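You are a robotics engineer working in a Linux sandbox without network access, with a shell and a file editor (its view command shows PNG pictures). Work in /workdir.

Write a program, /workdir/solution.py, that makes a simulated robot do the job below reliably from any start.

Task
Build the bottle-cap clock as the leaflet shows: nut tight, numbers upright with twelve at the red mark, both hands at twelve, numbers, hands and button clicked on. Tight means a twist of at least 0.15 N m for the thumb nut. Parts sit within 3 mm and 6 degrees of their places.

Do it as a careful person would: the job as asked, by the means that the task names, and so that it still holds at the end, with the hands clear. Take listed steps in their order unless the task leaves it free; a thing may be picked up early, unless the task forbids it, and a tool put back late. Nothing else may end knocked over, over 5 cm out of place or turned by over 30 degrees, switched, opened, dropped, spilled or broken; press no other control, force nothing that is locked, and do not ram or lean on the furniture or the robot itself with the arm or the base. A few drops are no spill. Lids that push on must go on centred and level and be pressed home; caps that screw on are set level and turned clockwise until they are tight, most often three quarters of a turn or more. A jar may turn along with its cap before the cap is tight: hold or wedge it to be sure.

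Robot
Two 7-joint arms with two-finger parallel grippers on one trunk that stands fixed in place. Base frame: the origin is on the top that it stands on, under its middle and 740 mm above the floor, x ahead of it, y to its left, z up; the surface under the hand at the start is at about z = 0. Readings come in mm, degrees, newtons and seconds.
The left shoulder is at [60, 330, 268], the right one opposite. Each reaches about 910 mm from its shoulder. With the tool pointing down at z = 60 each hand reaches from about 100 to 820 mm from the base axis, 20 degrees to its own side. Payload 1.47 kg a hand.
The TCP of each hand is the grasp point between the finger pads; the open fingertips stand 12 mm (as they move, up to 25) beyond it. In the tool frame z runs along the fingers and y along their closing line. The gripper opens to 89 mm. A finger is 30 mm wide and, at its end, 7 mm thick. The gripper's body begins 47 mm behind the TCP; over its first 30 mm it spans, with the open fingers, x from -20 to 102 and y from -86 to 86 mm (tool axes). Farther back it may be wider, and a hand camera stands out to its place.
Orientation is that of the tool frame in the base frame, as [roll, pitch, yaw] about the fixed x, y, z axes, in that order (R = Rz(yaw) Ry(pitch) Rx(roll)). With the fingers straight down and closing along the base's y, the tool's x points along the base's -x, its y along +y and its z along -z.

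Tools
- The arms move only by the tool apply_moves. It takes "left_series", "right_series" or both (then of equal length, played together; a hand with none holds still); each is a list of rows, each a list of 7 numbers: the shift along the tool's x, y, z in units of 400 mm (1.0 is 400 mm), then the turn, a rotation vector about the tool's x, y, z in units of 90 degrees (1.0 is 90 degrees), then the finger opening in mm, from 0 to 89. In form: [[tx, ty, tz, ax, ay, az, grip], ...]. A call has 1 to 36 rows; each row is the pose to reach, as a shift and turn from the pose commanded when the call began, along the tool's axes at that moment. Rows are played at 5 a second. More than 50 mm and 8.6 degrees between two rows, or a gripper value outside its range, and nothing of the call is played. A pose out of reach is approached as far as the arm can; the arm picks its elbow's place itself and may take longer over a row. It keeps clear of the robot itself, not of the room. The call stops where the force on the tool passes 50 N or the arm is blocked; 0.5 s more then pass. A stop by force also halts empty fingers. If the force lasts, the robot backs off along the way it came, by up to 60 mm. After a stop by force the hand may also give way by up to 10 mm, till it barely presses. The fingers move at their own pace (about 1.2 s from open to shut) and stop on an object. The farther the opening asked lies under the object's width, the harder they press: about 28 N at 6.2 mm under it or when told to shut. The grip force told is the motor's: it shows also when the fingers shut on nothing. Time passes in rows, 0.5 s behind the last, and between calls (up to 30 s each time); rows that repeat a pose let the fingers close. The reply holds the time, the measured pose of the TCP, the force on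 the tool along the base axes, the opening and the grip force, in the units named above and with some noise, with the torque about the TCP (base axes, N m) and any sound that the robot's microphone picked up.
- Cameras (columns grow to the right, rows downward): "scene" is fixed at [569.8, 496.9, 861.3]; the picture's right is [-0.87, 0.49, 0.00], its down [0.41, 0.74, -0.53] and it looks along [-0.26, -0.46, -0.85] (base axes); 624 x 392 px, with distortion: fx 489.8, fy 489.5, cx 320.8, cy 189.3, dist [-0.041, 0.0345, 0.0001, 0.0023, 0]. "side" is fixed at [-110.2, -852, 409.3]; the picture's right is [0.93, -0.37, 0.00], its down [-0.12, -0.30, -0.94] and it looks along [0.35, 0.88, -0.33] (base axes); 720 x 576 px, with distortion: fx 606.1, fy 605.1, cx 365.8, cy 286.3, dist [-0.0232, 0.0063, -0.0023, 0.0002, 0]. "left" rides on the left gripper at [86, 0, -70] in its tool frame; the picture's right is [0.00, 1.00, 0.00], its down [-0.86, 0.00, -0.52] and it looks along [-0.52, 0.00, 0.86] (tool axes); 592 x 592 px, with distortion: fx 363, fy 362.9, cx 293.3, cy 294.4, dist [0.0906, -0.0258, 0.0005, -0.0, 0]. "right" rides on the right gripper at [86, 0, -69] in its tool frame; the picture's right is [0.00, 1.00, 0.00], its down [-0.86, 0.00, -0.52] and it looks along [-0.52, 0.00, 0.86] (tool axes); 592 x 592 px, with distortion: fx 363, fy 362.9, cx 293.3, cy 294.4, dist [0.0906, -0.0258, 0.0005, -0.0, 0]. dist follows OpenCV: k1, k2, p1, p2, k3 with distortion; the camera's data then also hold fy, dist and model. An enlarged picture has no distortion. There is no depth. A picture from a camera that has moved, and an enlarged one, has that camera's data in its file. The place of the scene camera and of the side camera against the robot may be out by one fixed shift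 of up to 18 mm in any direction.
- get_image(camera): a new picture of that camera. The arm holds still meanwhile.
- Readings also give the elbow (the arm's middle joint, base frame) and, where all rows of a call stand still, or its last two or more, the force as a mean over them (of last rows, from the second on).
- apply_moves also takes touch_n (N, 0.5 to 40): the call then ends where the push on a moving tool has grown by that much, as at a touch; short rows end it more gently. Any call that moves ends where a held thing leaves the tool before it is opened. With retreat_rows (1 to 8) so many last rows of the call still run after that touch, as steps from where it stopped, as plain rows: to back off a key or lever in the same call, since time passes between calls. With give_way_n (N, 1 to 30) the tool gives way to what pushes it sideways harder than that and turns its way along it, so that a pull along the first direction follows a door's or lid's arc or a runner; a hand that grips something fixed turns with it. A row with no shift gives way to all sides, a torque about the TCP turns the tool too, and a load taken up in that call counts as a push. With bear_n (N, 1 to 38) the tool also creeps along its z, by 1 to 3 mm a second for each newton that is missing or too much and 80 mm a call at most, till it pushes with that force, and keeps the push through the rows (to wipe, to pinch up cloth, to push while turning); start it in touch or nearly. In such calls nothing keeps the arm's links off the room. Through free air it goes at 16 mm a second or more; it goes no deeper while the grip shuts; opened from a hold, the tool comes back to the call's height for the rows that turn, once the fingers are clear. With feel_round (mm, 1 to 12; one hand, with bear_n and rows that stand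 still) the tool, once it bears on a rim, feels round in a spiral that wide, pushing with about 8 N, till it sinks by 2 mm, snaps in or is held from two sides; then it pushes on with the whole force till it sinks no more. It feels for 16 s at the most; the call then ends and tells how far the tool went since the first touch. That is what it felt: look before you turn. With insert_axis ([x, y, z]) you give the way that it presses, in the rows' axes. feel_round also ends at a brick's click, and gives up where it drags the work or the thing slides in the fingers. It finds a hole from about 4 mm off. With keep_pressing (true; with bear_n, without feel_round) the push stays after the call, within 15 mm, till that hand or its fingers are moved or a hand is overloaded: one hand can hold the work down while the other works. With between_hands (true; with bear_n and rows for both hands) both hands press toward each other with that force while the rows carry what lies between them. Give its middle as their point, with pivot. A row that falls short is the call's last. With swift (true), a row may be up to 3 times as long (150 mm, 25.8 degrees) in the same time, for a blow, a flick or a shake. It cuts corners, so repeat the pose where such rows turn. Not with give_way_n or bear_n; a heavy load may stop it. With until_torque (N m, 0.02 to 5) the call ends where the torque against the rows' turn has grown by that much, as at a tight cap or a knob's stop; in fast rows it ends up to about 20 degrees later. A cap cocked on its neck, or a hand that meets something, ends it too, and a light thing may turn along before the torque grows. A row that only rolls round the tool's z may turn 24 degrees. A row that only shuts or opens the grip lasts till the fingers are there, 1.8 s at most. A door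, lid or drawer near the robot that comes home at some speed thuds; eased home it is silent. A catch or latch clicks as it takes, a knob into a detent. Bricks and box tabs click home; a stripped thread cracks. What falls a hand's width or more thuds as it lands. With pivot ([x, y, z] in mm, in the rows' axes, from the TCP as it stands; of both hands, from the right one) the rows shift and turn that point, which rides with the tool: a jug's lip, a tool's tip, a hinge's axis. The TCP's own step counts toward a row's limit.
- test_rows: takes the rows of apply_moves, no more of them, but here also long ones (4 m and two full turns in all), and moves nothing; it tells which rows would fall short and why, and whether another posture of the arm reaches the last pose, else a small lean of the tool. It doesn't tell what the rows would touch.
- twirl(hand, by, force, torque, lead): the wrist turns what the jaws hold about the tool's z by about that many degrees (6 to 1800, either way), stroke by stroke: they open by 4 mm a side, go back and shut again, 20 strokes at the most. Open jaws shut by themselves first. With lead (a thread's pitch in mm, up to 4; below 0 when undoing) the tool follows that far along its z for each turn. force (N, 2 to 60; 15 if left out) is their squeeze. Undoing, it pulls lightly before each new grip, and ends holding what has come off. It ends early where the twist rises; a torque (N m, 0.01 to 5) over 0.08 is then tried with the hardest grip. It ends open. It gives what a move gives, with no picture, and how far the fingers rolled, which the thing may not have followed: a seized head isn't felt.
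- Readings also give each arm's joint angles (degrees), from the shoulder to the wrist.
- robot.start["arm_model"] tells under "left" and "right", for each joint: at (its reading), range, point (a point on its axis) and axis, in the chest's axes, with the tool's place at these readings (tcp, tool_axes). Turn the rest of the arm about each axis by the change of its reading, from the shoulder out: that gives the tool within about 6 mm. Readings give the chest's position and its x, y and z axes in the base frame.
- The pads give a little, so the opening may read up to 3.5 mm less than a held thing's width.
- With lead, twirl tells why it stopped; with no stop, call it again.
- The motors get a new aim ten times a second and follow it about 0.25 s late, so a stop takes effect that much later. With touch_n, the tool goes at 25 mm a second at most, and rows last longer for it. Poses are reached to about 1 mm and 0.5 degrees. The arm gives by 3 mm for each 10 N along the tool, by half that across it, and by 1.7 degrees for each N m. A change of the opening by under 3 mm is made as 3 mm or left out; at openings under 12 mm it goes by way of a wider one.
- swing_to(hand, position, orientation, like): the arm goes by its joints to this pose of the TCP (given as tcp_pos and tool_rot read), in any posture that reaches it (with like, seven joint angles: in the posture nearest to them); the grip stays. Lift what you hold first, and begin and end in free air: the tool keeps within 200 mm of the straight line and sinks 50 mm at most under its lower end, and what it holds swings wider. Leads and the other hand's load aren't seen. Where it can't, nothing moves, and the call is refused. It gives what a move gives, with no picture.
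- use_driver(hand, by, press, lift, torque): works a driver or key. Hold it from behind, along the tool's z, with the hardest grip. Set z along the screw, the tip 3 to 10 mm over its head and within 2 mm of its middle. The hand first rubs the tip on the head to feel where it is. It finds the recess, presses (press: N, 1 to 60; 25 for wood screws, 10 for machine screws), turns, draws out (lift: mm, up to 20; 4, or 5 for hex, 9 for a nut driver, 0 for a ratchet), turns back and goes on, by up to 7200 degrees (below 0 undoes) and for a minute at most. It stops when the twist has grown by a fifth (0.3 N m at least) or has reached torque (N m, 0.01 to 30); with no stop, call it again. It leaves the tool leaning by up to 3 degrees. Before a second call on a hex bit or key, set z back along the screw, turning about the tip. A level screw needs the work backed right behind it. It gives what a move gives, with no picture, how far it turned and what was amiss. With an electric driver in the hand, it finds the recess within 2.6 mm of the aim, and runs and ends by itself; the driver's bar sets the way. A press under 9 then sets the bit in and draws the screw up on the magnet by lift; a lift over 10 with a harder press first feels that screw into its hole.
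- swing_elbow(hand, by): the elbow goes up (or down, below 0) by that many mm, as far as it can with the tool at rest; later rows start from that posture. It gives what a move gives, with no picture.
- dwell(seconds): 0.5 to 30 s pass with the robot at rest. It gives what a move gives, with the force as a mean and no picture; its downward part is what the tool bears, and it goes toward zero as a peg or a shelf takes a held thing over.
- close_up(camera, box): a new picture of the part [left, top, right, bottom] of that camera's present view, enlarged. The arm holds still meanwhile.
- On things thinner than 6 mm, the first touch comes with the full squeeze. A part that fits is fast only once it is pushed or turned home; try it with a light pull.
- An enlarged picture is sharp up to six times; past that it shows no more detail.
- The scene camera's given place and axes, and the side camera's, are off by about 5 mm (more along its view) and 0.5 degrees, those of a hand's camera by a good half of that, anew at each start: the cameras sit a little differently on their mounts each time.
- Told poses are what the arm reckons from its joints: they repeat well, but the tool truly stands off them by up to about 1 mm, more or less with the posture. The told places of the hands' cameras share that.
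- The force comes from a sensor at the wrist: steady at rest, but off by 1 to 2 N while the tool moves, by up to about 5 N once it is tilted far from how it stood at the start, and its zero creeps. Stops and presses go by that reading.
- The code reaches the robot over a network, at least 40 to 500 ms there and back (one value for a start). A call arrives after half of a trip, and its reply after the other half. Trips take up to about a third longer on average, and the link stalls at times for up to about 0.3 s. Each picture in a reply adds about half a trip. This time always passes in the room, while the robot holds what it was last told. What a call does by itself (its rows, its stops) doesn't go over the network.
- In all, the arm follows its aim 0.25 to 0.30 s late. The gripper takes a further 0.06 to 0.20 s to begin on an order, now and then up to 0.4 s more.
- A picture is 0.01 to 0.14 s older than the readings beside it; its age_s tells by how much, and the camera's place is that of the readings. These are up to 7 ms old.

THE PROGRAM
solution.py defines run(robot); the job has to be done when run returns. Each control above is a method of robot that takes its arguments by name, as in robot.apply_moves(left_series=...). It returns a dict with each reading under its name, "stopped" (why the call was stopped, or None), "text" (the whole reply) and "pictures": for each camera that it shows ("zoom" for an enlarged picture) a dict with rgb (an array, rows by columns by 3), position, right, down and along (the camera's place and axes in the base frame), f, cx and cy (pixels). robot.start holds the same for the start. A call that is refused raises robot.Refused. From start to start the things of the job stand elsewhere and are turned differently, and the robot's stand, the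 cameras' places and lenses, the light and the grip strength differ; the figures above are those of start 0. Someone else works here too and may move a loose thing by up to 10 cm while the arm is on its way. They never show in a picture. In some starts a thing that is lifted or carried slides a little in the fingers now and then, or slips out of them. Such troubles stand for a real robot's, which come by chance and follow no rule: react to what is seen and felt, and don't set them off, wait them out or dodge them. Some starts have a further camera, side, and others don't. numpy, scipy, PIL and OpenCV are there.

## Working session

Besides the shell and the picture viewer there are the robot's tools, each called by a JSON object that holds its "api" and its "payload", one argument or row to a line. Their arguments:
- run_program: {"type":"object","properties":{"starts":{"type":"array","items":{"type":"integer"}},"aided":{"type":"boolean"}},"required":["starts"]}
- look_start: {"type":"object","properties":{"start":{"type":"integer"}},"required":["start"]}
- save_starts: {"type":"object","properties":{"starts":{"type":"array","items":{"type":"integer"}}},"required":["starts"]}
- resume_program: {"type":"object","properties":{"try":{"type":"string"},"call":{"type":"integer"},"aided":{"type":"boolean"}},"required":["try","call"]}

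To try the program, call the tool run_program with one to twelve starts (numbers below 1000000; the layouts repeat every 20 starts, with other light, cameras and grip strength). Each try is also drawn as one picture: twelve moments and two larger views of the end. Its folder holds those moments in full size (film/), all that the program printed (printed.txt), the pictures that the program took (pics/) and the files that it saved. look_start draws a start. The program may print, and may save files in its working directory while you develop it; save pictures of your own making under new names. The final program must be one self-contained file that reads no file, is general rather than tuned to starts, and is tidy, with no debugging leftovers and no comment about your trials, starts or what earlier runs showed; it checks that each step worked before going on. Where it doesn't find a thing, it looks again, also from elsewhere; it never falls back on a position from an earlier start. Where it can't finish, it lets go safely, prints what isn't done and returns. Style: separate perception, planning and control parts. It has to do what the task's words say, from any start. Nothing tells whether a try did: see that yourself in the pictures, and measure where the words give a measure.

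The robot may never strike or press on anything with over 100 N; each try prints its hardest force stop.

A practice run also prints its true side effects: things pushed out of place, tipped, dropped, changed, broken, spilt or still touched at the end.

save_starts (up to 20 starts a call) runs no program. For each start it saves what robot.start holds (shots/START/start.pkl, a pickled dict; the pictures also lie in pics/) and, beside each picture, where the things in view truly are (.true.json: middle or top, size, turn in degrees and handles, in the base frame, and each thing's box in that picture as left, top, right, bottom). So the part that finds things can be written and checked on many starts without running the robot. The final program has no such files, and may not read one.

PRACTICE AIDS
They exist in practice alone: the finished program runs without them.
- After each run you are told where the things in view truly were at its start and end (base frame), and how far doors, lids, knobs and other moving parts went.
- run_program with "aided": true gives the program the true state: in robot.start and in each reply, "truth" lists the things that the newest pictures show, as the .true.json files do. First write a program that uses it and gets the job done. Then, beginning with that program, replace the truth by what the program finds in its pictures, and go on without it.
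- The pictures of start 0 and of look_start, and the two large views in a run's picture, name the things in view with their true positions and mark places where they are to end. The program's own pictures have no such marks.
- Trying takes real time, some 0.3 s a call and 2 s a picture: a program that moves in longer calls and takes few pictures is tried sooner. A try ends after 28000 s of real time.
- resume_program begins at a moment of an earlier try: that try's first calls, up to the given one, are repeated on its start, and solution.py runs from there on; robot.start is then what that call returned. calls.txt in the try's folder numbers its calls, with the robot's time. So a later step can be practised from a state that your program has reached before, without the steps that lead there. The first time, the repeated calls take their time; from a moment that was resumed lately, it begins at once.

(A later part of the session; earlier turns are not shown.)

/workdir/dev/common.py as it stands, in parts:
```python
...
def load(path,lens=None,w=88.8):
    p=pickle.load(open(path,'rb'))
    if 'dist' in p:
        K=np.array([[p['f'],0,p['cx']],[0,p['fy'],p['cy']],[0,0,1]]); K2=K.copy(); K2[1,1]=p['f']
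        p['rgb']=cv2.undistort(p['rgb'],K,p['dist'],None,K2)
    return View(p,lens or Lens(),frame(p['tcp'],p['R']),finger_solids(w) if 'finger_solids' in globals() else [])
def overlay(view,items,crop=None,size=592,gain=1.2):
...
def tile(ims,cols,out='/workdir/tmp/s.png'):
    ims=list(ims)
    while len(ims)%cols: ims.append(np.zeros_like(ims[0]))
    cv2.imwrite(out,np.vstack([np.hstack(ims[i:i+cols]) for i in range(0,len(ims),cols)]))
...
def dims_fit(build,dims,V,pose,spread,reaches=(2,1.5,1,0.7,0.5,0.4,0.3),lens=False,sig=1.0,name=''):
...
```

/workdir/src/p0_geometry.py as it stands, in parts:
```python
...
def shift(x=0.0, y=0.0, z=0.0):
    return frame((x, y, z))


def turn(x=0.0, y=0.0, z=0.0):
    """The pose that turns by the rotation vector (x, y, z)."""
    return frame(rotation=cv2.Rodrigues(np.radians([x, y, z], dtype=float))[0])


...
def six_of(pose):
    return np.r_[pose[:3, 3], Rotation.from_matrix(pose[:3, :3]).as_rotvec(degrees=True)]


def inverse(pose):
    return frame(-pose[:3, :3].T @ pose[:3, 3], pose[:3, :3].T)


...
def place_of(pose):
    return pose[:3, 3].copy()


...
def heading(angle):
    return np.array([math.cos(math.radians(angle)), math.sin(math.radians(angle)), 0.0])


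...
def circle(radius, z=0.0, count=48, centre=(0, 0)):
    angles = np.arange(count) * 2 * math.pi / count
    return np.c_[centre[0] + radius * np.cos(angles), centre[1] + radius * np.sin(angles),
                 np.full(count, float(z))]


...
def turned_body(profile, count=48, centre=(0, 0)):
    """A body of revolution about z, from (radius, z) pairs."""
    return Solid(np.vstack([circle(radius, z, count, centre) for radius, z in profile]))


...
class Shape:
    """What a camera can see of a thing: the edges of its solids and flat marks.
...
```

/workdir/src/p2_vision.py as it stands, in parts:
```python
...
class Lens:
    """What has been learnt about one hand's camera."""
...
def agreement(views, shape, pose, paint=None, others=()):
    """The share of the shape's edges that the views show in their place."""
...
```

```bash
cd /workdir && cat dev/base.py dev/common.py dev/m2.py dev/m3.py dev/multi.py
```

```text
import numpy as np, cv2, pickle, math
from scipy.spatial.transform import Rotation as Rot
def Rz(d): return Rot.from_euler('z',d,degrees=True).as_matrix()
def Ry(d): return Rot.from_euler('y',d,degrees=True).as_matrix()
DOWN=np.diag([1.,-1,-1])
def ori(yaw,tilt=0): return Rz(yaw)@DOWN@Ry(tilt)
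CAMP=np.array([86,0,-69.5]); CAMA=np.array([-0.518,0,0.855])
class A:
    def __init__(s,robot,side):
        s.r=robot; s.side=side; s.take(robot.start); s.g=88
    def take(s,r):
        s.last=r
        if s.side+'_tcp_pos' in r:
            s.p=np.array(r[s.side+'_tcp_pos']); s.R=Rot.from_euler('xyz',r[s.side+'_tool_rot'],degrees=True).as_matrix()
            s.q=r[s.side+'_joint angles']; s.w=r[s.side+'_gripper_width']; s.F=np.array(r[s.side+'_contact_force']); s.T=np.array(r[s.side+'_torque'])
        return r
    def rows(s,p,R,step=40,g=None,hold=0):
        if g is not None: s.g=g
        R=s.R if R is None else R
        d=s.R.T@(np.array(p,float)-s.p); w=Rot.from_matrix(s.R.T@R).as_rotvec(degrees=True)
        n=max(1,math.ceil(max(np.linalg.norm(d)/step,np.linalg.norm(w)/8)))
        rows=[[*(d*k/n/400),*(w*k/n/90),s.g] for k in range(1,n+1)]
        return [[float(x) for x in r] for r in rows+[rows[-1]]*hold]
    def move(s,p,R=None,step=40,g=None,hold=0,**kw):
        return s.take(s.r.apply_moves(**{s.side+'_series':s.rows(p,R,step,g,hold)},**kw))
    def swing(s,p,R,**kw):
        return s.take(s.r.swing_to(hand=s.side,position=[float(x) for x in p],orientation=[float(x) for x in Rot.from_matrix(R).as_euler('xyz',degrees=True)],**kw))
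    def viewpose(s,target,dist,yaw,tilt):
        R=ori(yaw,tilt); return np.array(target)-R@(CAMP+CAMA*dist),R
    def zoom(s,target,size,name):
        c=s.p+s.R@CAMP; al=s.R@CAMA; ri=s.R[:,1]; do=np.cross(al,ri)
        v=np.array(target)-c; z=v@al; u=293.3+363*(v@ri)/z; w=294.4+363*(v@do)/z; h=max(49.5,363*size/2/z)
        h=min(h,295); u=np.clip(u,h,592-h); w=np.clip(w,h,592-h)
        r=s.r.close_up(camera=s.side,box=[float(u-h),float(w-h),float(u+h),float(w+h)])
        s.store(r,'zoom',name); return r
    def pic(s,name):
        r=s.r.get_image(camera=s.side); s.store(r,s.side,name); return r
    def store(s,r,c,name):
        p=dict(r['pictures'][c]); p['tcp']=s.p; p['R']=s.R; p['truth']=r.get('truth')
        pickle.dump(p,open(f'x_{name}.pkl','wb'))
    def say(s,t=''):
        print(t,s.p.round(1),Rot.from_matrix(s.R).as_euler('xyz',degrees=True).round(1),'w',s.w,'F',s.F,'T',s.T,'q',s.q,'|',s.last['stopped'],'|',[l for l in s.last['text'].split('\n') if not l.startswith(('left_','right_','chest','time_s'))])
def truth(r,name):
    T=r['truth']
    if isinstance(T,dict): T=T.get('things',T)
    return [t for t in T if t['name']==name]
class Kin:
    def __init__(s,start,side):
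        m=start['arm_model'][side]; C=np.array(start['chest axes']).T; c=np.array(start['chest position'])
        s.at=np.array(m['at']); s.lim=np.array(m['range']); s.pt=np.array(m['point'])@C.T+c
        s.ax=np.array(m['axis'])@C.T; s.ax/=np.linalg.norm(s.ax,axis=1)[:,None]
        s.p0=C@np.array(m['tcp'])+c; s.R0=Rot.from_matrix(C@np.array(m['tool_axes']).T).as_matrix()
    def fk(s,q):
        Rs=Rot.from_rotvec(s.ax*np.radians(q-s.at)[:,None]).as_matrix()
        R=np.eye(3); t=np.zeros(3); P=[];X=[]
        for i in range(7):
            P.append(R@s.pt[i]+t); X.append(R@s.ax[i])
            t=t+R@(s.pt[i]-Rs[i]@s.pt[i]); R=R@Rs[i]
        return R@s.p0+t,R@s.R0,np.array(P),np.array(X)
    def ik(s,p,R):
        d=np.array(p)-s.pt[0]; az=math.degrees(math.atan2(d[1],d[0])); sg=s.ax[0,2]
        q=np.array([az*sg,0,0,80,0,80,0.])
        _,R1,_,X=s.fk(q); a=math.degrees(math.atan2(R[1,0],R[0,0])-math.atan2(R1[1,0],R1[0,0]))
        q[6]=np.clip(((a+180)%360-180)*np.sign(X[6,2]),-170,170)
        for it in range(100):
            p1,R1,P,X=s.fk(q)
            e=np.r_[(p-p1)/300,Rot.from_matrix(R@R1.T).as_rotvec()]
            J=np.vstack([np.cross(X,p1-P).T/300,X.T])
            Ji=J.T@np.linalg.inv(J@J.T+1e-4*np.eye(6))
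            z=np.zeros(7); z[2]=-0.3*math.radians(q[2]); z[6]=-0.5*math.radians(q[6]-np.clip(q[6],-160,160))
            dq=Ji@e+(z-Ji@(J@z) if it<90 else 0); dq*=min(1,0.4/np.abs(dq).max())
            q=np.clip(q+np.degrees(dq),s.lim[:,0]+3,s.lim[:,1]-3)
        return q,np.linalg.norm(e)*300
def swing(a,p,R):
    if not hasattr(a,'kin'): a.kin=Kin(a.r.start,a.side)
    q,e=a.kin.ik(np.array(p,float),R)
    try:
        a.swing(p,R,like=[float(x) for x in q]); a.take(a.r.dwell(seconds=0.5)); return True
    except a.r.Refused as ex:
        print('refused',a.side,np.round(p),q.round(),e,ex); return False
import sys,glob,pickle,copy,json,os
for _f in sorted(glob.glob('/workdir/src/p*.py')): exec(compile(open(_f).read(),_f,'exec'),globals())
np.set_printoptions(precision=2,suppress=True,linewidth=170)
def load(path,lens=None,w=88.8):
    p=pickle.load(open(path,'rb'))
    if 'dist' in p:
        K=np.array([[p['f'],0,p['cx']],[0,p['fy'],p['cy']],[0,0,1]]); K2=K.copy(); K2[1,1]=p['f']
        p['rgb']=cv2.undistort(p['rgb'],K,p['dist'],None,K2)
    return View(p,lens or Lens(),frame(p['tcp'],p['R']),finger_solids(w) if 'finger_solids' in globals() else [])
def overlay(view,items,crop=None,size=592,gain=1.2):
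    im=np.clip(view.rgb[:,:,::-1]*gain,0,255).astype(np.uint8)
    x0,y0,s=0,0,592
    if crop is not None:
        c=view.project(crop[0]); s=int(crop[1]*view.scale(crop[0])); x0,y0=int(c[0]-s/2),int(c[1]-s/2)
    k=size/s
    im=cv2.warpAffine(im,np.array([[k,0,-k*x0],[0,k,-k*y0]]),(size,size),flags=cv2.INTER_LINEAR)
    for shape,pose in items:
        idx,px,_=edges_in_sight(view,shape,pose,(),False)
        for q in (px-(x0,y0))*k: cv2.circle(im,(int(q[0]*16),int(q[1]*16)),12,(255,0,255),-1,cv2.LINE_AA,4)
    return im
def tile(ims,cols,out='/workdir/tmp/s.png'):
    ims=list(ims)
    while len(ims)%cols: ims.append(np.zeros_like(ims[0]))
    cv2.imwrite(out,np.vstack([np.hstack(ims[i:i+cols]) for i in range(0,len(ims),cols)]))
def label(im,t): cv2.putText(im,t,(4,14),0,0.45,(0,255,255),1); return im
from scipy.spatial import cKDTree
def dims_fit(build,dims,V,pose,spread,reaches=(2,1.5,1,0.7,0.5,0.4,0.3),lens=False,sig=1.0,name=''):
    keys=list(dims); dims=dict(dims); sp=np.r_[spread,[sig]*len(keys),np.array([4,4,4,.5,.5,.5])*lens]
    for r in reaches:
        S=build(**dims); G=[]
        for k in keys:
            S2=build(**{**dims,k:dims[k]+1e-3}); d,i=cKDTree(S2.points).query(S.points)
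            G.append((S2.points[i]-S.points)/1e-3*(d<0.01)[:,None])
        G=np.array(G).reshape(len(keys),len(S.points),3); tree=cKDTree(S.points); M=[]
        for v in V:
            e=match_edges(v,S,pose,r); i=tree.query(e.points)[1]; P0=e.points.copy()
            def misses(t,e=e,g=G[:,i],P0=P0):
                pts=P0+np.tensordot(t[6:-6],g,1)
                px=e.view.pixels_of(carry(inverse(e.view.pose@motion(t[-6:]))@pose@motion(t[:6]),pts))
                return np.sum((px-e.targets)*e.normals,1)/e.scale
            e.misses=misses; M.append(e)
        t=adjust(M,lambda t,v:t,np.zeros(len(sp)),sp,max(r/2,1/M[0].scale))
        pose=pose@motion(t[:6])
        for k,d in zip(keys,t[6:-6]): dims[k]+=d
        if lens: V[0].lens.offset=V[0].lens.offset@motion(t[-6:])
    S=build(**dims)
    print(name,six_of(pose),{k:round(float(v),2) for k,v in dims.items()},'agree',round(agreement(V,S,pose),2),six_of(V[0].lens.offset) if lens else '')
    return S,pose
exec(open('/workdir/dev/common.py').read())
D='/workdir/runs/007_start5/'
def dial(ring=63,half=105,pr=84,peg=13,top=12,h=8):
    pegs=[turned_body([(peg,6),(peg,6+h-1.5),(top,6+h)],24,pr*heading(30*k)[:2]) for k in range(12)]
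    return Shape([box((-half,half),(-half,half),(0,6))]+pegs,[(circle(4.5,6,16),UP)],[(circle(ring,6,96),UP)],step=4)
B=dial(); lenses={}
for side in ('left','right'):
    lens=Lens(); V=[load(D+f'x_cal{side}{i}.pkl',lens) for i in range(7)]
    pose=calibrate(V,B,shift(370,182,35)@turn(z=-13),(5,5,0,1,1,3)); lenses[side]=lens
    print(side,six_of(pose),six_of(lens.offset),agreement(V,B,pose))
    if side=='left': bp=pose
pickle.dump({k:v.offset for k,v in lenses.items()},open('/workdir/tmp/lens5.pk','wb'))
def views(n,side='right'): return [load(f,lenses[side]) for f in sorted(glob.glob(D+f'x_{n}[0-9].pkl'))]
# rectified pictures with a mm grid
def ortho(v,pose,z,half,size=440,centre=(0,0),grid=5):
    g=(np.arange(size)-size/2)*2*half/size; X,Y=np.meshgrid(g+centre[0],-g+centre[1])
    im=np.clip(sample(v.rgb,v.project(carry(pose,np.dstack([X,Y,X*0+z]))))[:,:,::-1]*1.25,0,255).astype(np.uint8).copy()
    o=im.copy()
    for k in range(-40,41):
        x=int(round(size/2+(k*grid-centre[0]%grid)*size/2/half)); y=int(round(size/2-(k*grid-centre[1]%grid)*size/2/half))
        cv2.line(o,(x,0),(x,size),(255,255,0)); cv2.line(o,(0,y),(size,y),(255,255,0))
    return cv2.addWeighted(im,0.75,o,0.25,0)
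def side_view(v,c,half,size=440,grid=2,zc=None):
    "vertical plane through c facing the camera"
    d=place_of(v.pose)-c; a=bearing(d); P=frame(c)@turn(z=a+90)@turn(x=90)
    return ortho(v,P,0,half,size,(0,zc or 0),grid)
def free_fit(V,parts,pose,spread,reaches=(2,1,0.6,0.4)):
    "parts: name -> (shape,(z0)) each gets radial scale and z shift"
    n=len(parts); t=np.zeros(6+2*n); sp=np.r_[spread,np.concatenate([p[1] for p in parts.values()])]
    def A(t,k): s=1+t[6+2*k]/100; return pose@motion(t[:6])@shift(z=t[7+2*k])@np.diag([s,s,1,1])
    for r in reaches:
        M=[]
        for v in V:
            for k,(s,_) in enumerate(parts.values()):
                s2=copy.copy(s); sc=1+t[6+2*k]/100; s2.points=s.points*(sc,sc,1)
                u=copy.copy(v); u.k=k; P=pose@motion(t[:6])@shift(z=t[7+2*k])
                occ=[so.moved(A(t,j)) for j,(o,_) in enumerate(parts.values()) if j!=k for so in o.solids]
                s2.solids=[so.moved(np.diag([sc,sc,1,1])) for so in s.solids]
                e=match_edges(u,s2,P,r,others=occ); e.points=e.points/(sc,sc,1); M.append(e)
        t=adjust(M,lambda t,v: inverse(v.pose)@A(t,v.k),t,sp,r/2)
    print('pose',six_of(pose@motion(t[:6])),{k:(round(1+t[6+2*i]/100,3),round(t[7+2*i],2)) for i,k in enumerate(parts)})
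    return pose@motion(t[:6])
if __name__=='__main__':
    ims=[]
    V=views('peg','left'); c=carry(bp,84*heading(240)+(0,0,6))
    ims+=[label(ortho(V[0],frame(c),8,20,grid=2),'peg z14 g2'),label(side_view(V[1],c,20),'peg side')]
    V=views('mov','left')
    M=Shape([box((-28,28),(-28,28),(0,16))],step=2); mp=fit(V,M,shift(160,28,0)@turn(z=96),(9,9,2,1,1,5),(12,9,6,4,2,1,0.6)); print('mov',six_of(mp),agreement(V,M,mp))
    ims+=[label(side_view(V[1],place_of(mp),32,zc=30),'mov side g2 zc30'),label(ortho(V[0],mp,1,45,centre=(10,0)),'mov z1 g5')]
    V=views('jig'); J=Shape([box((-120,120),(-120,120),(0,12))],step=5); jp=fit(V,J,shift(341,-48,0),(9,9,2,1,1,5),(12,9,6,4,2,1,0.6)); print('jig',six_of(jp),agreement(V,J,jp))
    ims+=[label(ortho(V[0],jp,12,130,grid=10),'jig z12 g10')]
    V=views('pocket'); ims+=[label(ortho(V[0],jp,17,40,grid=2),'pocket z17 g2')]
    V=views('corner'); ims+=[label(ortho(v,jp,28,25,centre=(-100,-100),grid=2),'corner z28 g2') for v in V[:2]]
    tile(ims,4)
exec(open('/workdir/dev/common.py').read())
D='/workdir/runs/007_start5/'
lenses={k:Lens(v) for k,v in pickle.load(open('/workdir/tmp/lens5.pk','rb')).items()}
def views(n,side='right'): return [load(f,lenses[side]) for f in sorted(glob.glob(D+f'x_{n}[0-9].pkl'))]
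def dial(ring=63,half=105,pr=83,peg=12.9,top=11.5,h=8,ch=1.5,hole=4.5,th=6):
    pegs=[turned_body([(peg,6),(peg,6+h-ch),(top,6+h)],24,pr*heading(30*k)[:2]) for k in range(12)]
    return Shape([box((-half,half),(-half,half),(6-th,6))]+pegs,[(circle(hole,6,16),UP)],[(circle(ring,6,96),UP)],step=4)
ims=[]
for side in ('left','right'):
    V=views('cal'+side,side)+(views('peg',side) if side=='left' else [])
    S,p=dims_fit(dial,dict(ring=63,pr=83,peg=12.9,top=11.5,h=8,ch=1.5,hole=4.5,th=6),V,shift(*((370.2,182,35) if side=='left' else (369.2,182.7,35)))@turn(z=-13.4),(5,5,5*(side=='left'),1,1,3),lens=True,name=side)
    if side=='left': ims.append(overlay(V[-1],[(S,p)],size=440))
def mov(half=28,h=16,r1=4,z1=35,c1=1,t1=3,r2=2.75,z2=46,c2=.7,t2=2,r3=1.7,z3=58,c3=.7,t3=1.1,tl=52,tw=10,tz=1.5):
    return Shape([box((-half,half),(-half,half),(0,h)),turned_body([(r1,h),(r1,z1-c1),(t1,z1)],24),turned_body([(r2,z1),(r2,z2-c2),(t2,z2)],24),turned_body([(r3,z2),(r3,z3-c3),(t3,z3)],24),box((half,tl),(-tw,tw),(0,tz))],step=1.5)
import inspect
def defaults(f): return {k:v.default for k,v in inspect.signature(f).parameters.items()}
V=views('mov','left'); S,p=dims_fit(mov,defaults(mov),V,shift(160.4,27.6,0)@turn(z=96),(3,3,0,0,0,3),name='mov'); ims+=[overlay(V[1],[(S,p)],(place_of(p)+(0,0,40),45),size=440),overlay(V[2],[(S,p)],size=440)]
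def jig(hx=120,hy=119,h=12,pi=29,po=35,ph=17,gap=13.5,bi=80,bo=114.5,bh=28,li=106,lh=36,sx=56,sy=102,sr=4):
    so=[box((-hx,hx),(-hy,hy),(0,h)),box((-po,-pi),(-po,po),(h,ph))]
    for s in (1,-1):
        so+=[box((-pi,po),(s*pi,s*po),(h,ph)),box((pi,po),(s*gap,s*pi),(h,ph))]
        for t in (1,-1): so+=[box((t*bi,t*bo),(s*bi,s*bo),(h,bh)),box((t*bi,t*bo),(s*li,s*bo),(bh,lh)),box((t*li,t*bo),(s*bi,s*li),(bh,lh))]
    return Shape(so,[(circle(sr,h+.3,16,(a*sx,b*sy)),UP) for a in (1,-1) for b in (1,-1)],step=3)
V=views('jig')+views('pocket')+views('corner'); S,p=dims_fit(jig,defaults(jig),V,shift(342.5,-48.3,0),(3,3,0,0,0,3),name='jig'); ims+=[overlay(V[i],[(S,p)],size=440) for i in (1,4,6,7,8)]
pickle.dump({k:v.offset for k,v in lenses.items()},open('/workdir/tmp/lens5b.pk','wb'))
tile(ims,4)
import sys,pickle,cv2,numpy as np,glob
# multi.py cols size path1 path2 ...
cols,size=int(sys.argv[1]),int(sys.argv[2]); ims=[]
for f in sys.argv[3:]:
    im=pickle.load(open(f,'rb'))['rgb'][:,:,::-1].copy() if f.endswith('pkl') else cv2.imread(f)
    if im is None: continue
    im=cv2.resize(im,(size,size*im.shape[0]//im.shape[1]),interpolation=cv2.INTER_AREA)
    im=cv2.copyMakeBorder(im,0,max(0,size-im.shape[0]),0,0,0)[:size]
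    cv2.putText(im,f.replace('runs/','').replace('pics/','')[:-4],(5,14),0,0.45,(0,255,255),1); ims.append(im)
while len(ims)%cols: ims.append(np.zeros_like(ims[0]))
cv2.imwrite('/workdir/tmp/s.png',np.vstack([np.hstack(ims[i:i+cols]) for i in range(0,len(ims),cols)]))
```

View /workdir/start0/pics/000_scene.png

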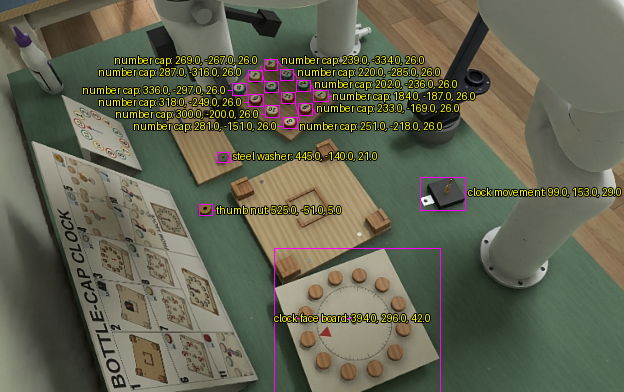

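```bash
cd /workdir && ls runs/007_start5 && cat dev/e4.py && python3 dev/multi.py 4 420 runs/007_start5/x_mov{0,1,2}.pkl runs/007_start5/x_peg1.pkl runs/007_start5/x_cap1.pkl runs/007_start5/x_washer1.pkl runs/007_start5/x_nut1.pkl runs/007_start5/x_hour1.pkl runs/007_start5/x_minute1.pkl runs/007_start5/x_button1.pkl runs/007_start5/x_pocket1.pkl runs/007_start5/x_corner1.pkl
```

```text
calls.txt
film
film.png
pics
printed.txt
solution.py
x_button0.pkl
x_button1.pkl
x_button2.pkl
x_calleft0.pkl
x_calleft1.pkl
x_calleft2.pkl
x_calleft3.pkl
x_calleft4.pkl
x_calleft5.pkl
x_calleft6.pkl
x_calright0.pkl
x_calright1.pkl
x_calright2.pkl
x_calright3.pkl
x_calright4.pkl
x_calright5.pkl
x_calright6.pkl
x_cap1.pkl
x_corner0.pkl
x_corner1.pkl
x_corner2.pkl
x_corner3.pkl
x_hour0.pkl
x_hour1.pkl
x_hour2.pkl
x_jig0.pkl
x_jig1.pkl
x_jig2.pkl
x_minute0.pkl
x_minute1.pkl
x_minute2.pkl
x_mov0.pkl
x_mov1.pkl
x_mov2.pkl
x_mov3.pkl
x_nut0.pkl
x_nut1.pkl
x_nut2.pkl
x_peg0.pkl
x_peg1.pkl
x_peg2.pkl
x_pocket0.pkl
x_pocket1.pkl
x_pocket2.pkl
x_strip0.pkl
x_strip1.pkl
x_strip2.pkl
x_washer0.pkl
x_washer1.pkl
x_washer2.pkl
def run(robot):
    L=A(robot,'left'); R=A(robot,'right')
    b=np.array(truth(robot.start,'clock face board')[0]['centre'])
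    m=np.array(truth(robot.start,'clock movement')[0]['centre'])
    def go(a,p,Q):
        a.move(p,Q,hold=2)
    def cal(a):
        az=math.degrees(math.atan2(b[1]-(330 if a is L else -330),b[0]-60))
        top=b+[0,0,180]; swing(a,top,ori(az))
        for i,(d,yaw) in enumerate([((0,0,0),0),((0,0,0),120),((0,0,0),0),((0,0,0),-120),((0,0,-70),-120),((-50,70,0),-120),((-50,-70,0),-120)]):
            go(a,top+d,ori(az+yaw)); a.zoom(b,230,f'cal{a.side}{i}')
    def tour(a,name,t,size,views):
        for i,(dist,yaw,tilt) in enumerate(views):
            if swing(a,*a.viewpose(t,dist,yaw,tilt)): a.zoom(t,size,f'{name}{i}')
    swing(R,[300,-400,350],ori(0))
    cal(L)
    tour(L,'peg',b+[-60,-60,0],70,[(220,0,31),(220,180,-15),(220,90,-15)])
    tour(L,'mov',m,100,[(250,0,31),(250,0,-20),(250,-60,-25),(250,60,-20)])
    swing(L,[330,400,400],ori(90))
    cal(R)
    j=np.array([341,-48,15])
    tour(R,'jig',j,300,[(330,0,31),(330,180,-15),(330,-90,-15)])
    tour(R,'pocket',j,100,[(250,0,31),(250,-90,-15),(250,0,-15)])
    tour(R,'corner',j+[-105,-105,10],70,[(220,0,31),(220,-90,-15),(220,0,-15),(220,100,-15)])
    c=np.array(truth(robot.start,'number cap')[-1]['centre'])
    tour(R,'cap',c,50,[(200,0,31),(200,-90,-30),(200,150,-20)])
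    w=np.array(truth(robot.start,'steel washer')[0]['centre']); n=np.array(truth(robot.start,'thumb nut')[0]['centre'])
    V=[(200,90,31),(200,-130,-25),(200,130,-25)]
    tour(R,'strip',w+[20,-95,-10],280,[(300,180,31),(300,150,-10),(300,-90,-10)])
    tour(R,'washer',w,45,V); tour(R,'nut',n,45,V)
    tour(R,'hour',[410,-340,13],75,V); tour(R,'minute',[562,-310,4],95,V); tour(R,'button',[539,-469,5],45,V)
```

View /workdir/tmp/s.png

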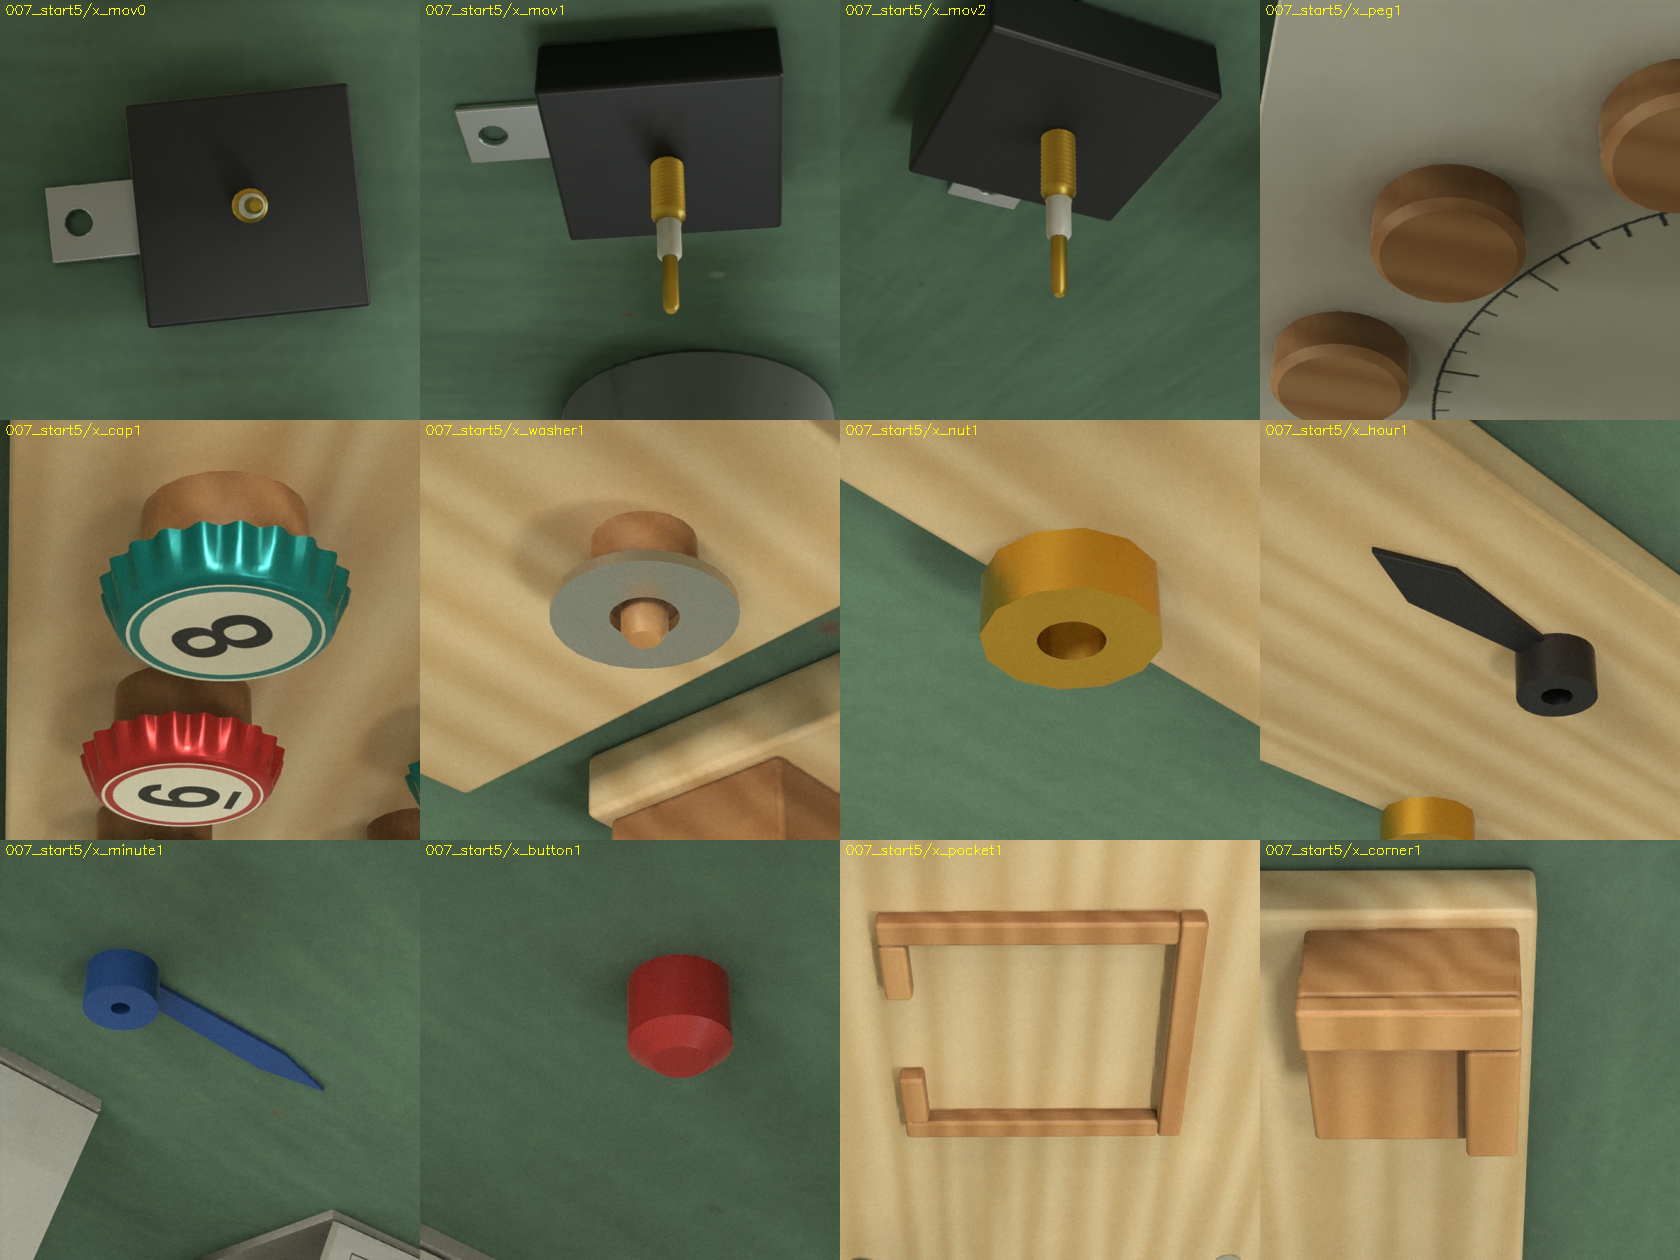

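```bash
cd /workdir && cat > dev/m4.py <<'EOF'
exec(open('/workdir/dev/common.py').read())
D='/workdir/runs/007_start5/'
lenses={k:Lens(v) for k,v in pickle.load(open('/workdir/tmp/lens5.pk','rb')).items()}
def views(n,side='right'): return [load(f,lenses[side]) for f in sorted(glob.glob(D+f'x_{n}[0-9].pkl'))]
def mov(half=28,h=16,r1=4,z1=35,c1=1,t1=3,r2=2.75,z2=46,c2=.7,t2=2,r3=1.7,z3=58,c3=.7,t3=1.1,tl=52,tw=10,tz=1.5):
    return Shape([box((-half,half),(-half,half),(0,h)),turned_body([(r1,h),(r1,z1-c1),(t1,z1)],24),turned_body([(r2,z1),(r2,z2-c2),(t2,z2)],24),turned_body([(r3,z2),(r3,z3-c3),(t3,z3)],24),box((half,tl),(-tw,tw),(0,tz))],step=1.5)
p=pickle.load(open(D+'x_mov0.pkl','rb')); print([ (t['name'],t['centre'],t.get('size'),t.get('yaw', t.get('turn'))) for t in (p['truth'] or [])][:3]); print(p['truth'][0] if p['truth'] else None)
S=mov(); V=views('mov','left'); ims=[]
for v in V:
    g=shift(160,28,0)@turn(z=96)
    p=fit([v],S,g,(9,9,9,1,1,5),(12,9,6,4,2,1,0.6)); print(six_of(p),agreement([v],S,p),six_of(v.tool))
    ims.append(overlay(v,[(S,p)],size=400))
for v in V: ims.append(overlay(v,[(S,g)],size=400))
tile(ims,4)
EOF
python3 dev/m4.py; cat runs/007_start5/printed.txt | head -30
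```

```text
[('clock movement', [160.0, 28.0, 29.0], [56.0, 80.0, 58.0], 6.0), ('clock face board', [370.0, 182.0, 42.0], [210.0, 210.0, 14.0], -103.0), ('steel washer', [408.0, -218.0, 21.0], [24.0, 24.0, 2.0], -86.0)]
{'name': 'clock movement', 'centre': [160.0, 28.0, 29.0], 'size': [56.0, 80.0, 58.0], 'yaw': 6.0, 'tilt': 0, 'foot_top_z': [0.0, 58.0]}
[160.01  27.48   2.73   5.41  -5.03  95.65] 0.2182741116751269 [ 123.1    27.9   175.3  -173.4    -0.04  -47.93]
[162.3   15.99   1.13  -0.6   -0.7   95.96] 0.8226164079822617 [ 250.3    28.1   149.7  -177.11    0.21   30.91]
[161.89  15.36   0.48   0.72  -0.34  95.9 ] 0.6819221967963387 [ 210.2   -59.3   141.4  -142.73   82.24   31.38]
[160.9   14.89  -0.83   0.18  -0.27  95.72] 0.7076923076923077 [205.1  106.2  149.7  145.69  84.11 -25.43]
refused right [ 252. -389.  122.] [ -41. -113.    9.  178.   29.   90.  -40.] 121.58869127756084 it found no way there; nothing moved
refused right [ 245. -363.  115.] [   6. -113.   -9.  178.  -21.   88. -143.] 133.30649169530932 it found no way there; nothing moved
```

View /workdir/tmp/s.png

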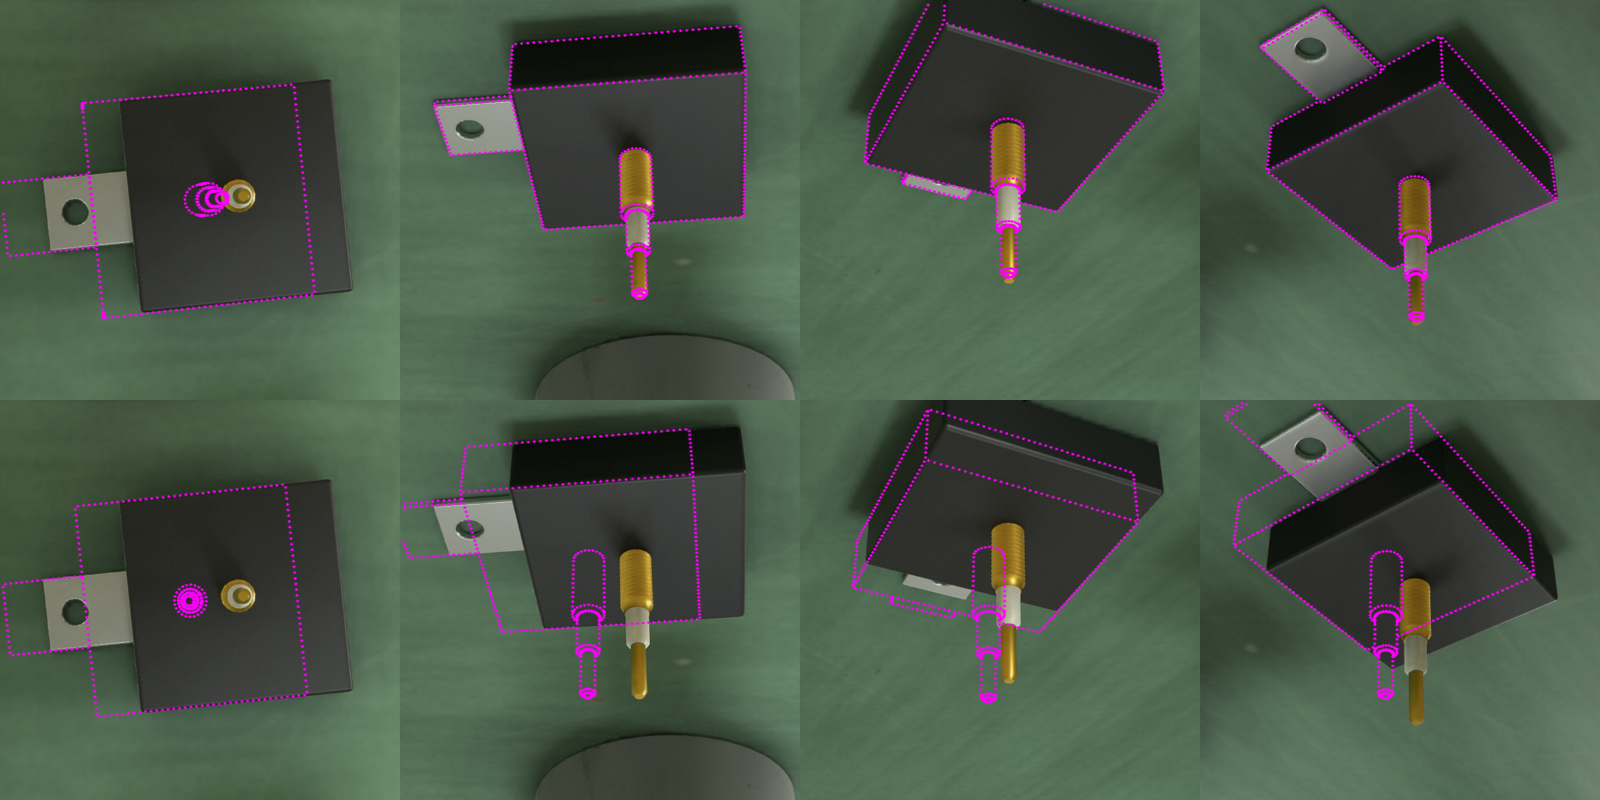

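```bash
cd /workdir && cat > dev/m5.py <<'EOF'
exec(open('/workdir/dev/common.py').read())
import inspect
D='/workdir/runs/007_start5/'
lenses={k:Lens(v) for k,v in pickle.load(open('/workdir/tmp/lens5.pk','rb')).items()}
def views(n,side='right'): return [load(f,lenses[side]) for f in sorted(glob.glob(D+f'x_{n}[0-9].pkl'))]
def defaults(f): return {k:v.default for k,v in inspect.signature(f).parameters.items()}
def dial(ring=63,half=105,pr=82,peg=12.9,top=11.4,h=9,ch=1.7,hole=4.75):
    pegs=[turned_body([(peg,6),(peg,6+h-ch),(top,6+h)],24,pr*heading(30*k)[:2]) for k in range(12)]
    return Shape([box((-half,half),(-half,half),(0,6))]+pegs,[(circle(hole,6,16),UP)],[(circle(ring,6,96),UP)],step=4)
def mov(half=28,h=16,r1=4,z1=35,c1=1,t1=3,r2=2.75,z2=46,c2=.7,t2=2,r3=1.7,z3=58,c3=.7,t3=1.1,tl=52,tw=10,tz=1.5):
    return Shape([box((-half,half),(-half,half),(0,h)),turned_body([(r1,h),(r1,z1-c1),(t1,z1)],24),turned_body([(r2,z1),(r2,z2-c2),(t2,z2)],24),turned_body([(r3,z2),(r3,z3-c3),(t3,z3)],24),box((half,tl),(-tw,tw),(0,tz))],step=1.5)
def jig(hx=118,hy=118,h=12,pi=29,po=35,ph=17,gap=13.5,bi=80,bo=114.5,bh=28,li=106,lh=33,sx=56,sy=100,sr=4):
    so=[box((-hx,hx),(-hy,hy),(0,h)),box((-po,-pi),(-po,po),(h,ph))]
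    for s in (1,-1):
        so+=[box((-pi,po),(s*pi,s*po),(h,ph)),box((pi,po),(s*gap,s*pi),(h,ph))]
        for t in (1,-1): so+=[box((t*bi,t*bo),(s*bi,s*bo),(h,bh)),box((t*bi,t*bo),(s*li,s*bo),(bh,lh)),box((t*li,t*bo),(s*bi,s*li),(bh,lh))]
    return Shape(so,[(circle(sr,h+.3,16,(a*sx,b*sy)),UP) for a in (1,-1) for b in (1,-1)],step=3)
if __name__=='__main__':
  ims=[]
  V=views('calleft','left')+views('peg','left')
  for z in (35,):
    S,p=dims_fit(dial,{k:v for k,v in defaults(dial).items() if k!='half'},V,shift(370.2,182,z)@turn(z=-13.4),(5,5,0,1,1,3),lens=True,name='dial')
  for v in V:
    q=fit([v],S,p,(3,3,3,0,0,1),(2,1,.6,.4)); print('  per view',six_of(inverse(p)@q)[[0,1,2,5]],round(agreement([v],S,q),2))
  ims+=[overlay(V[i],[(S,p)],size=400) for i in (0,-2,-1)]
  V=views('mov','left'); S,p=dims_fit(mov,{k:v for k,v in defaults(mov).items() if k not in('half',)},V,shift(161.5,15.6,0)@turn(z=96),(3,3,0,0,0,3),name='mov')
  for v in V:
    q=fit([v],S,p,(3,3,3,0,0,1),(2,1,.6,.4)); print('  per view',six_of(inverse(p)@q)[[0,1,2,5]],round(agreement([v],S,q),2))
  ims+=[overlay(V[1],[(S,p)],(place_of(p)+(0,0,40),45),size=400)]
  V=views('calright'); S,p=dims_fit(dial,{},V,shift(369.2,182.7,35)@turn(z=-13.4),(5,5,0,1,1,3),lens=True,name='dial r')
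  V=views('jig')+views('pocket')+views('corner'); S,p=dims_fit(jig,defaults(jig),V,shift(342.5,-48.3,0),(3,3,0,0,0,3),name='jig')
  for v in V:
    q=fit([v],S,p,(3,3,3,0,0,1),(2,1,.6,.4)); print('  per view',six_of(inverse(p)@q)[[0,1,2,5]],round(agreement([v],S,q),2))
  ims+=[overlay(V[i],[(S,p)],size=400) for i in (1,4,7,8)]
  pickle.dump({k:v.offset for k,v in lenses.items()},open('/workdir/tmp/lens5c.pk','wb'))
  tile(ims,4)
EOF
time python3 dev/m5.py
```

```text
dial [370.18 182.05  35.    -0.    -0.04 -13.58] {'ring': 62.91, 'pr': 82.13, 'peg': 12.9, 'top': 11.43, 'h': 9.02, 'ch': 1.68, 'hole': 4.78} agree 0.87 [ 2.77  0.16  1.28 -0.09  0.06  0.25]
  per view [-0.03  0.08 -0.15  0.  ] 0.87
  per view [-0.17  0.08 -0.09 -0.02] 0.88
  per view [ 0.08 -0.04 -0.13  0.  ] 0.88
  per view [ 0.01  0.12 -0.08  0.01] 0.84
  per view [-0.01 -0.25 -0.05 -0.03] 0.87
  per view [ 0.05  0.04 -0.11  0.  ] 0.86
  per view [ 0.06 -0.06  0.13 -0.01] 0.85
  per view [-0.19 -0.16  0.29 -0.04] 0.95
  per view [-0.18 -0.04  0.23  0.02] 0.94
  per view [ 0.11  0.15 -0.04  0.04] 0.97
mov [161.18  16.31   0.     0.     0.    95.58] {'h': 15.92, 'r1': 4.09, 'z1': 34.75, 'c1': 2.98, 't1': 2.92, 'r2': 2.85, 'z2': 44.96, 'c2': -0.38, 't2': 1.93, 'r3': 1.78, 'z3': 58.73, 'c3': 1.48, 't3': 1.14, 'tl': 51.82, 'tw': 9.74, 'tz': 2.39} agree 0.68 
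  per view [ 0.11  0.07 -0.75  0.25] 0.82
  per view [ 0.16  2.45 -1.63 -0.07] 0.79
  per view [-0.64 -0.71  0.41  0.32] 0.68
  per view [-2.93  1.72 -2.18 -0.08] 0.72
dial r [369.19 182.74  35.    -0.01  -0.04 -13.42] {} agree 0.86 [-2.79  2.99  5.52  0.07  0.09  0.25]
jig [344.7  -48.94   0.     0.     0.     0.09] {'hx': 117.88, 'hy': 117.46, 'h': 12.71, 'pi': 29.11, 'po': 34.52, 'ph': 17.31, 'gap': 13.39, 'bi': 80.3, 'bo': 115.31, 'bh': 28.41, 'li': 106.25, 'lh': 31.84, 'sx': 55.07, 'sy': 100.01, 'sr': 4.03} agree 0.76 
  per view [ 0.43  0.05 -0.32 -0.07] 0.79
  per view [-0.24  0.08  0.21 -0.09] 0.78
  per view [-0.1   0.19 -0.57 -0.05] 0.84
  per view [-0.4   0.5  -1.   -0.08] 0.85
  per view [ 0.01  0.55 -0.35  0.02] 0.69
  per view [-0.52 -0.05 -0.51 -0.  ] 0.81
  per view [ 0.08  0.29  1.22 -0.08] 0.61
  per view [-0.31  2.45 -2.16  0.28] 0.84
  per view [ 2.18 -1.95  0.83 -0.91] 0.87
  per view [ 0.36 -0.24 -0.26 -0.02] 0.95
real	0m14.747s
user	0m16.885s
sys	0m0.303s
```

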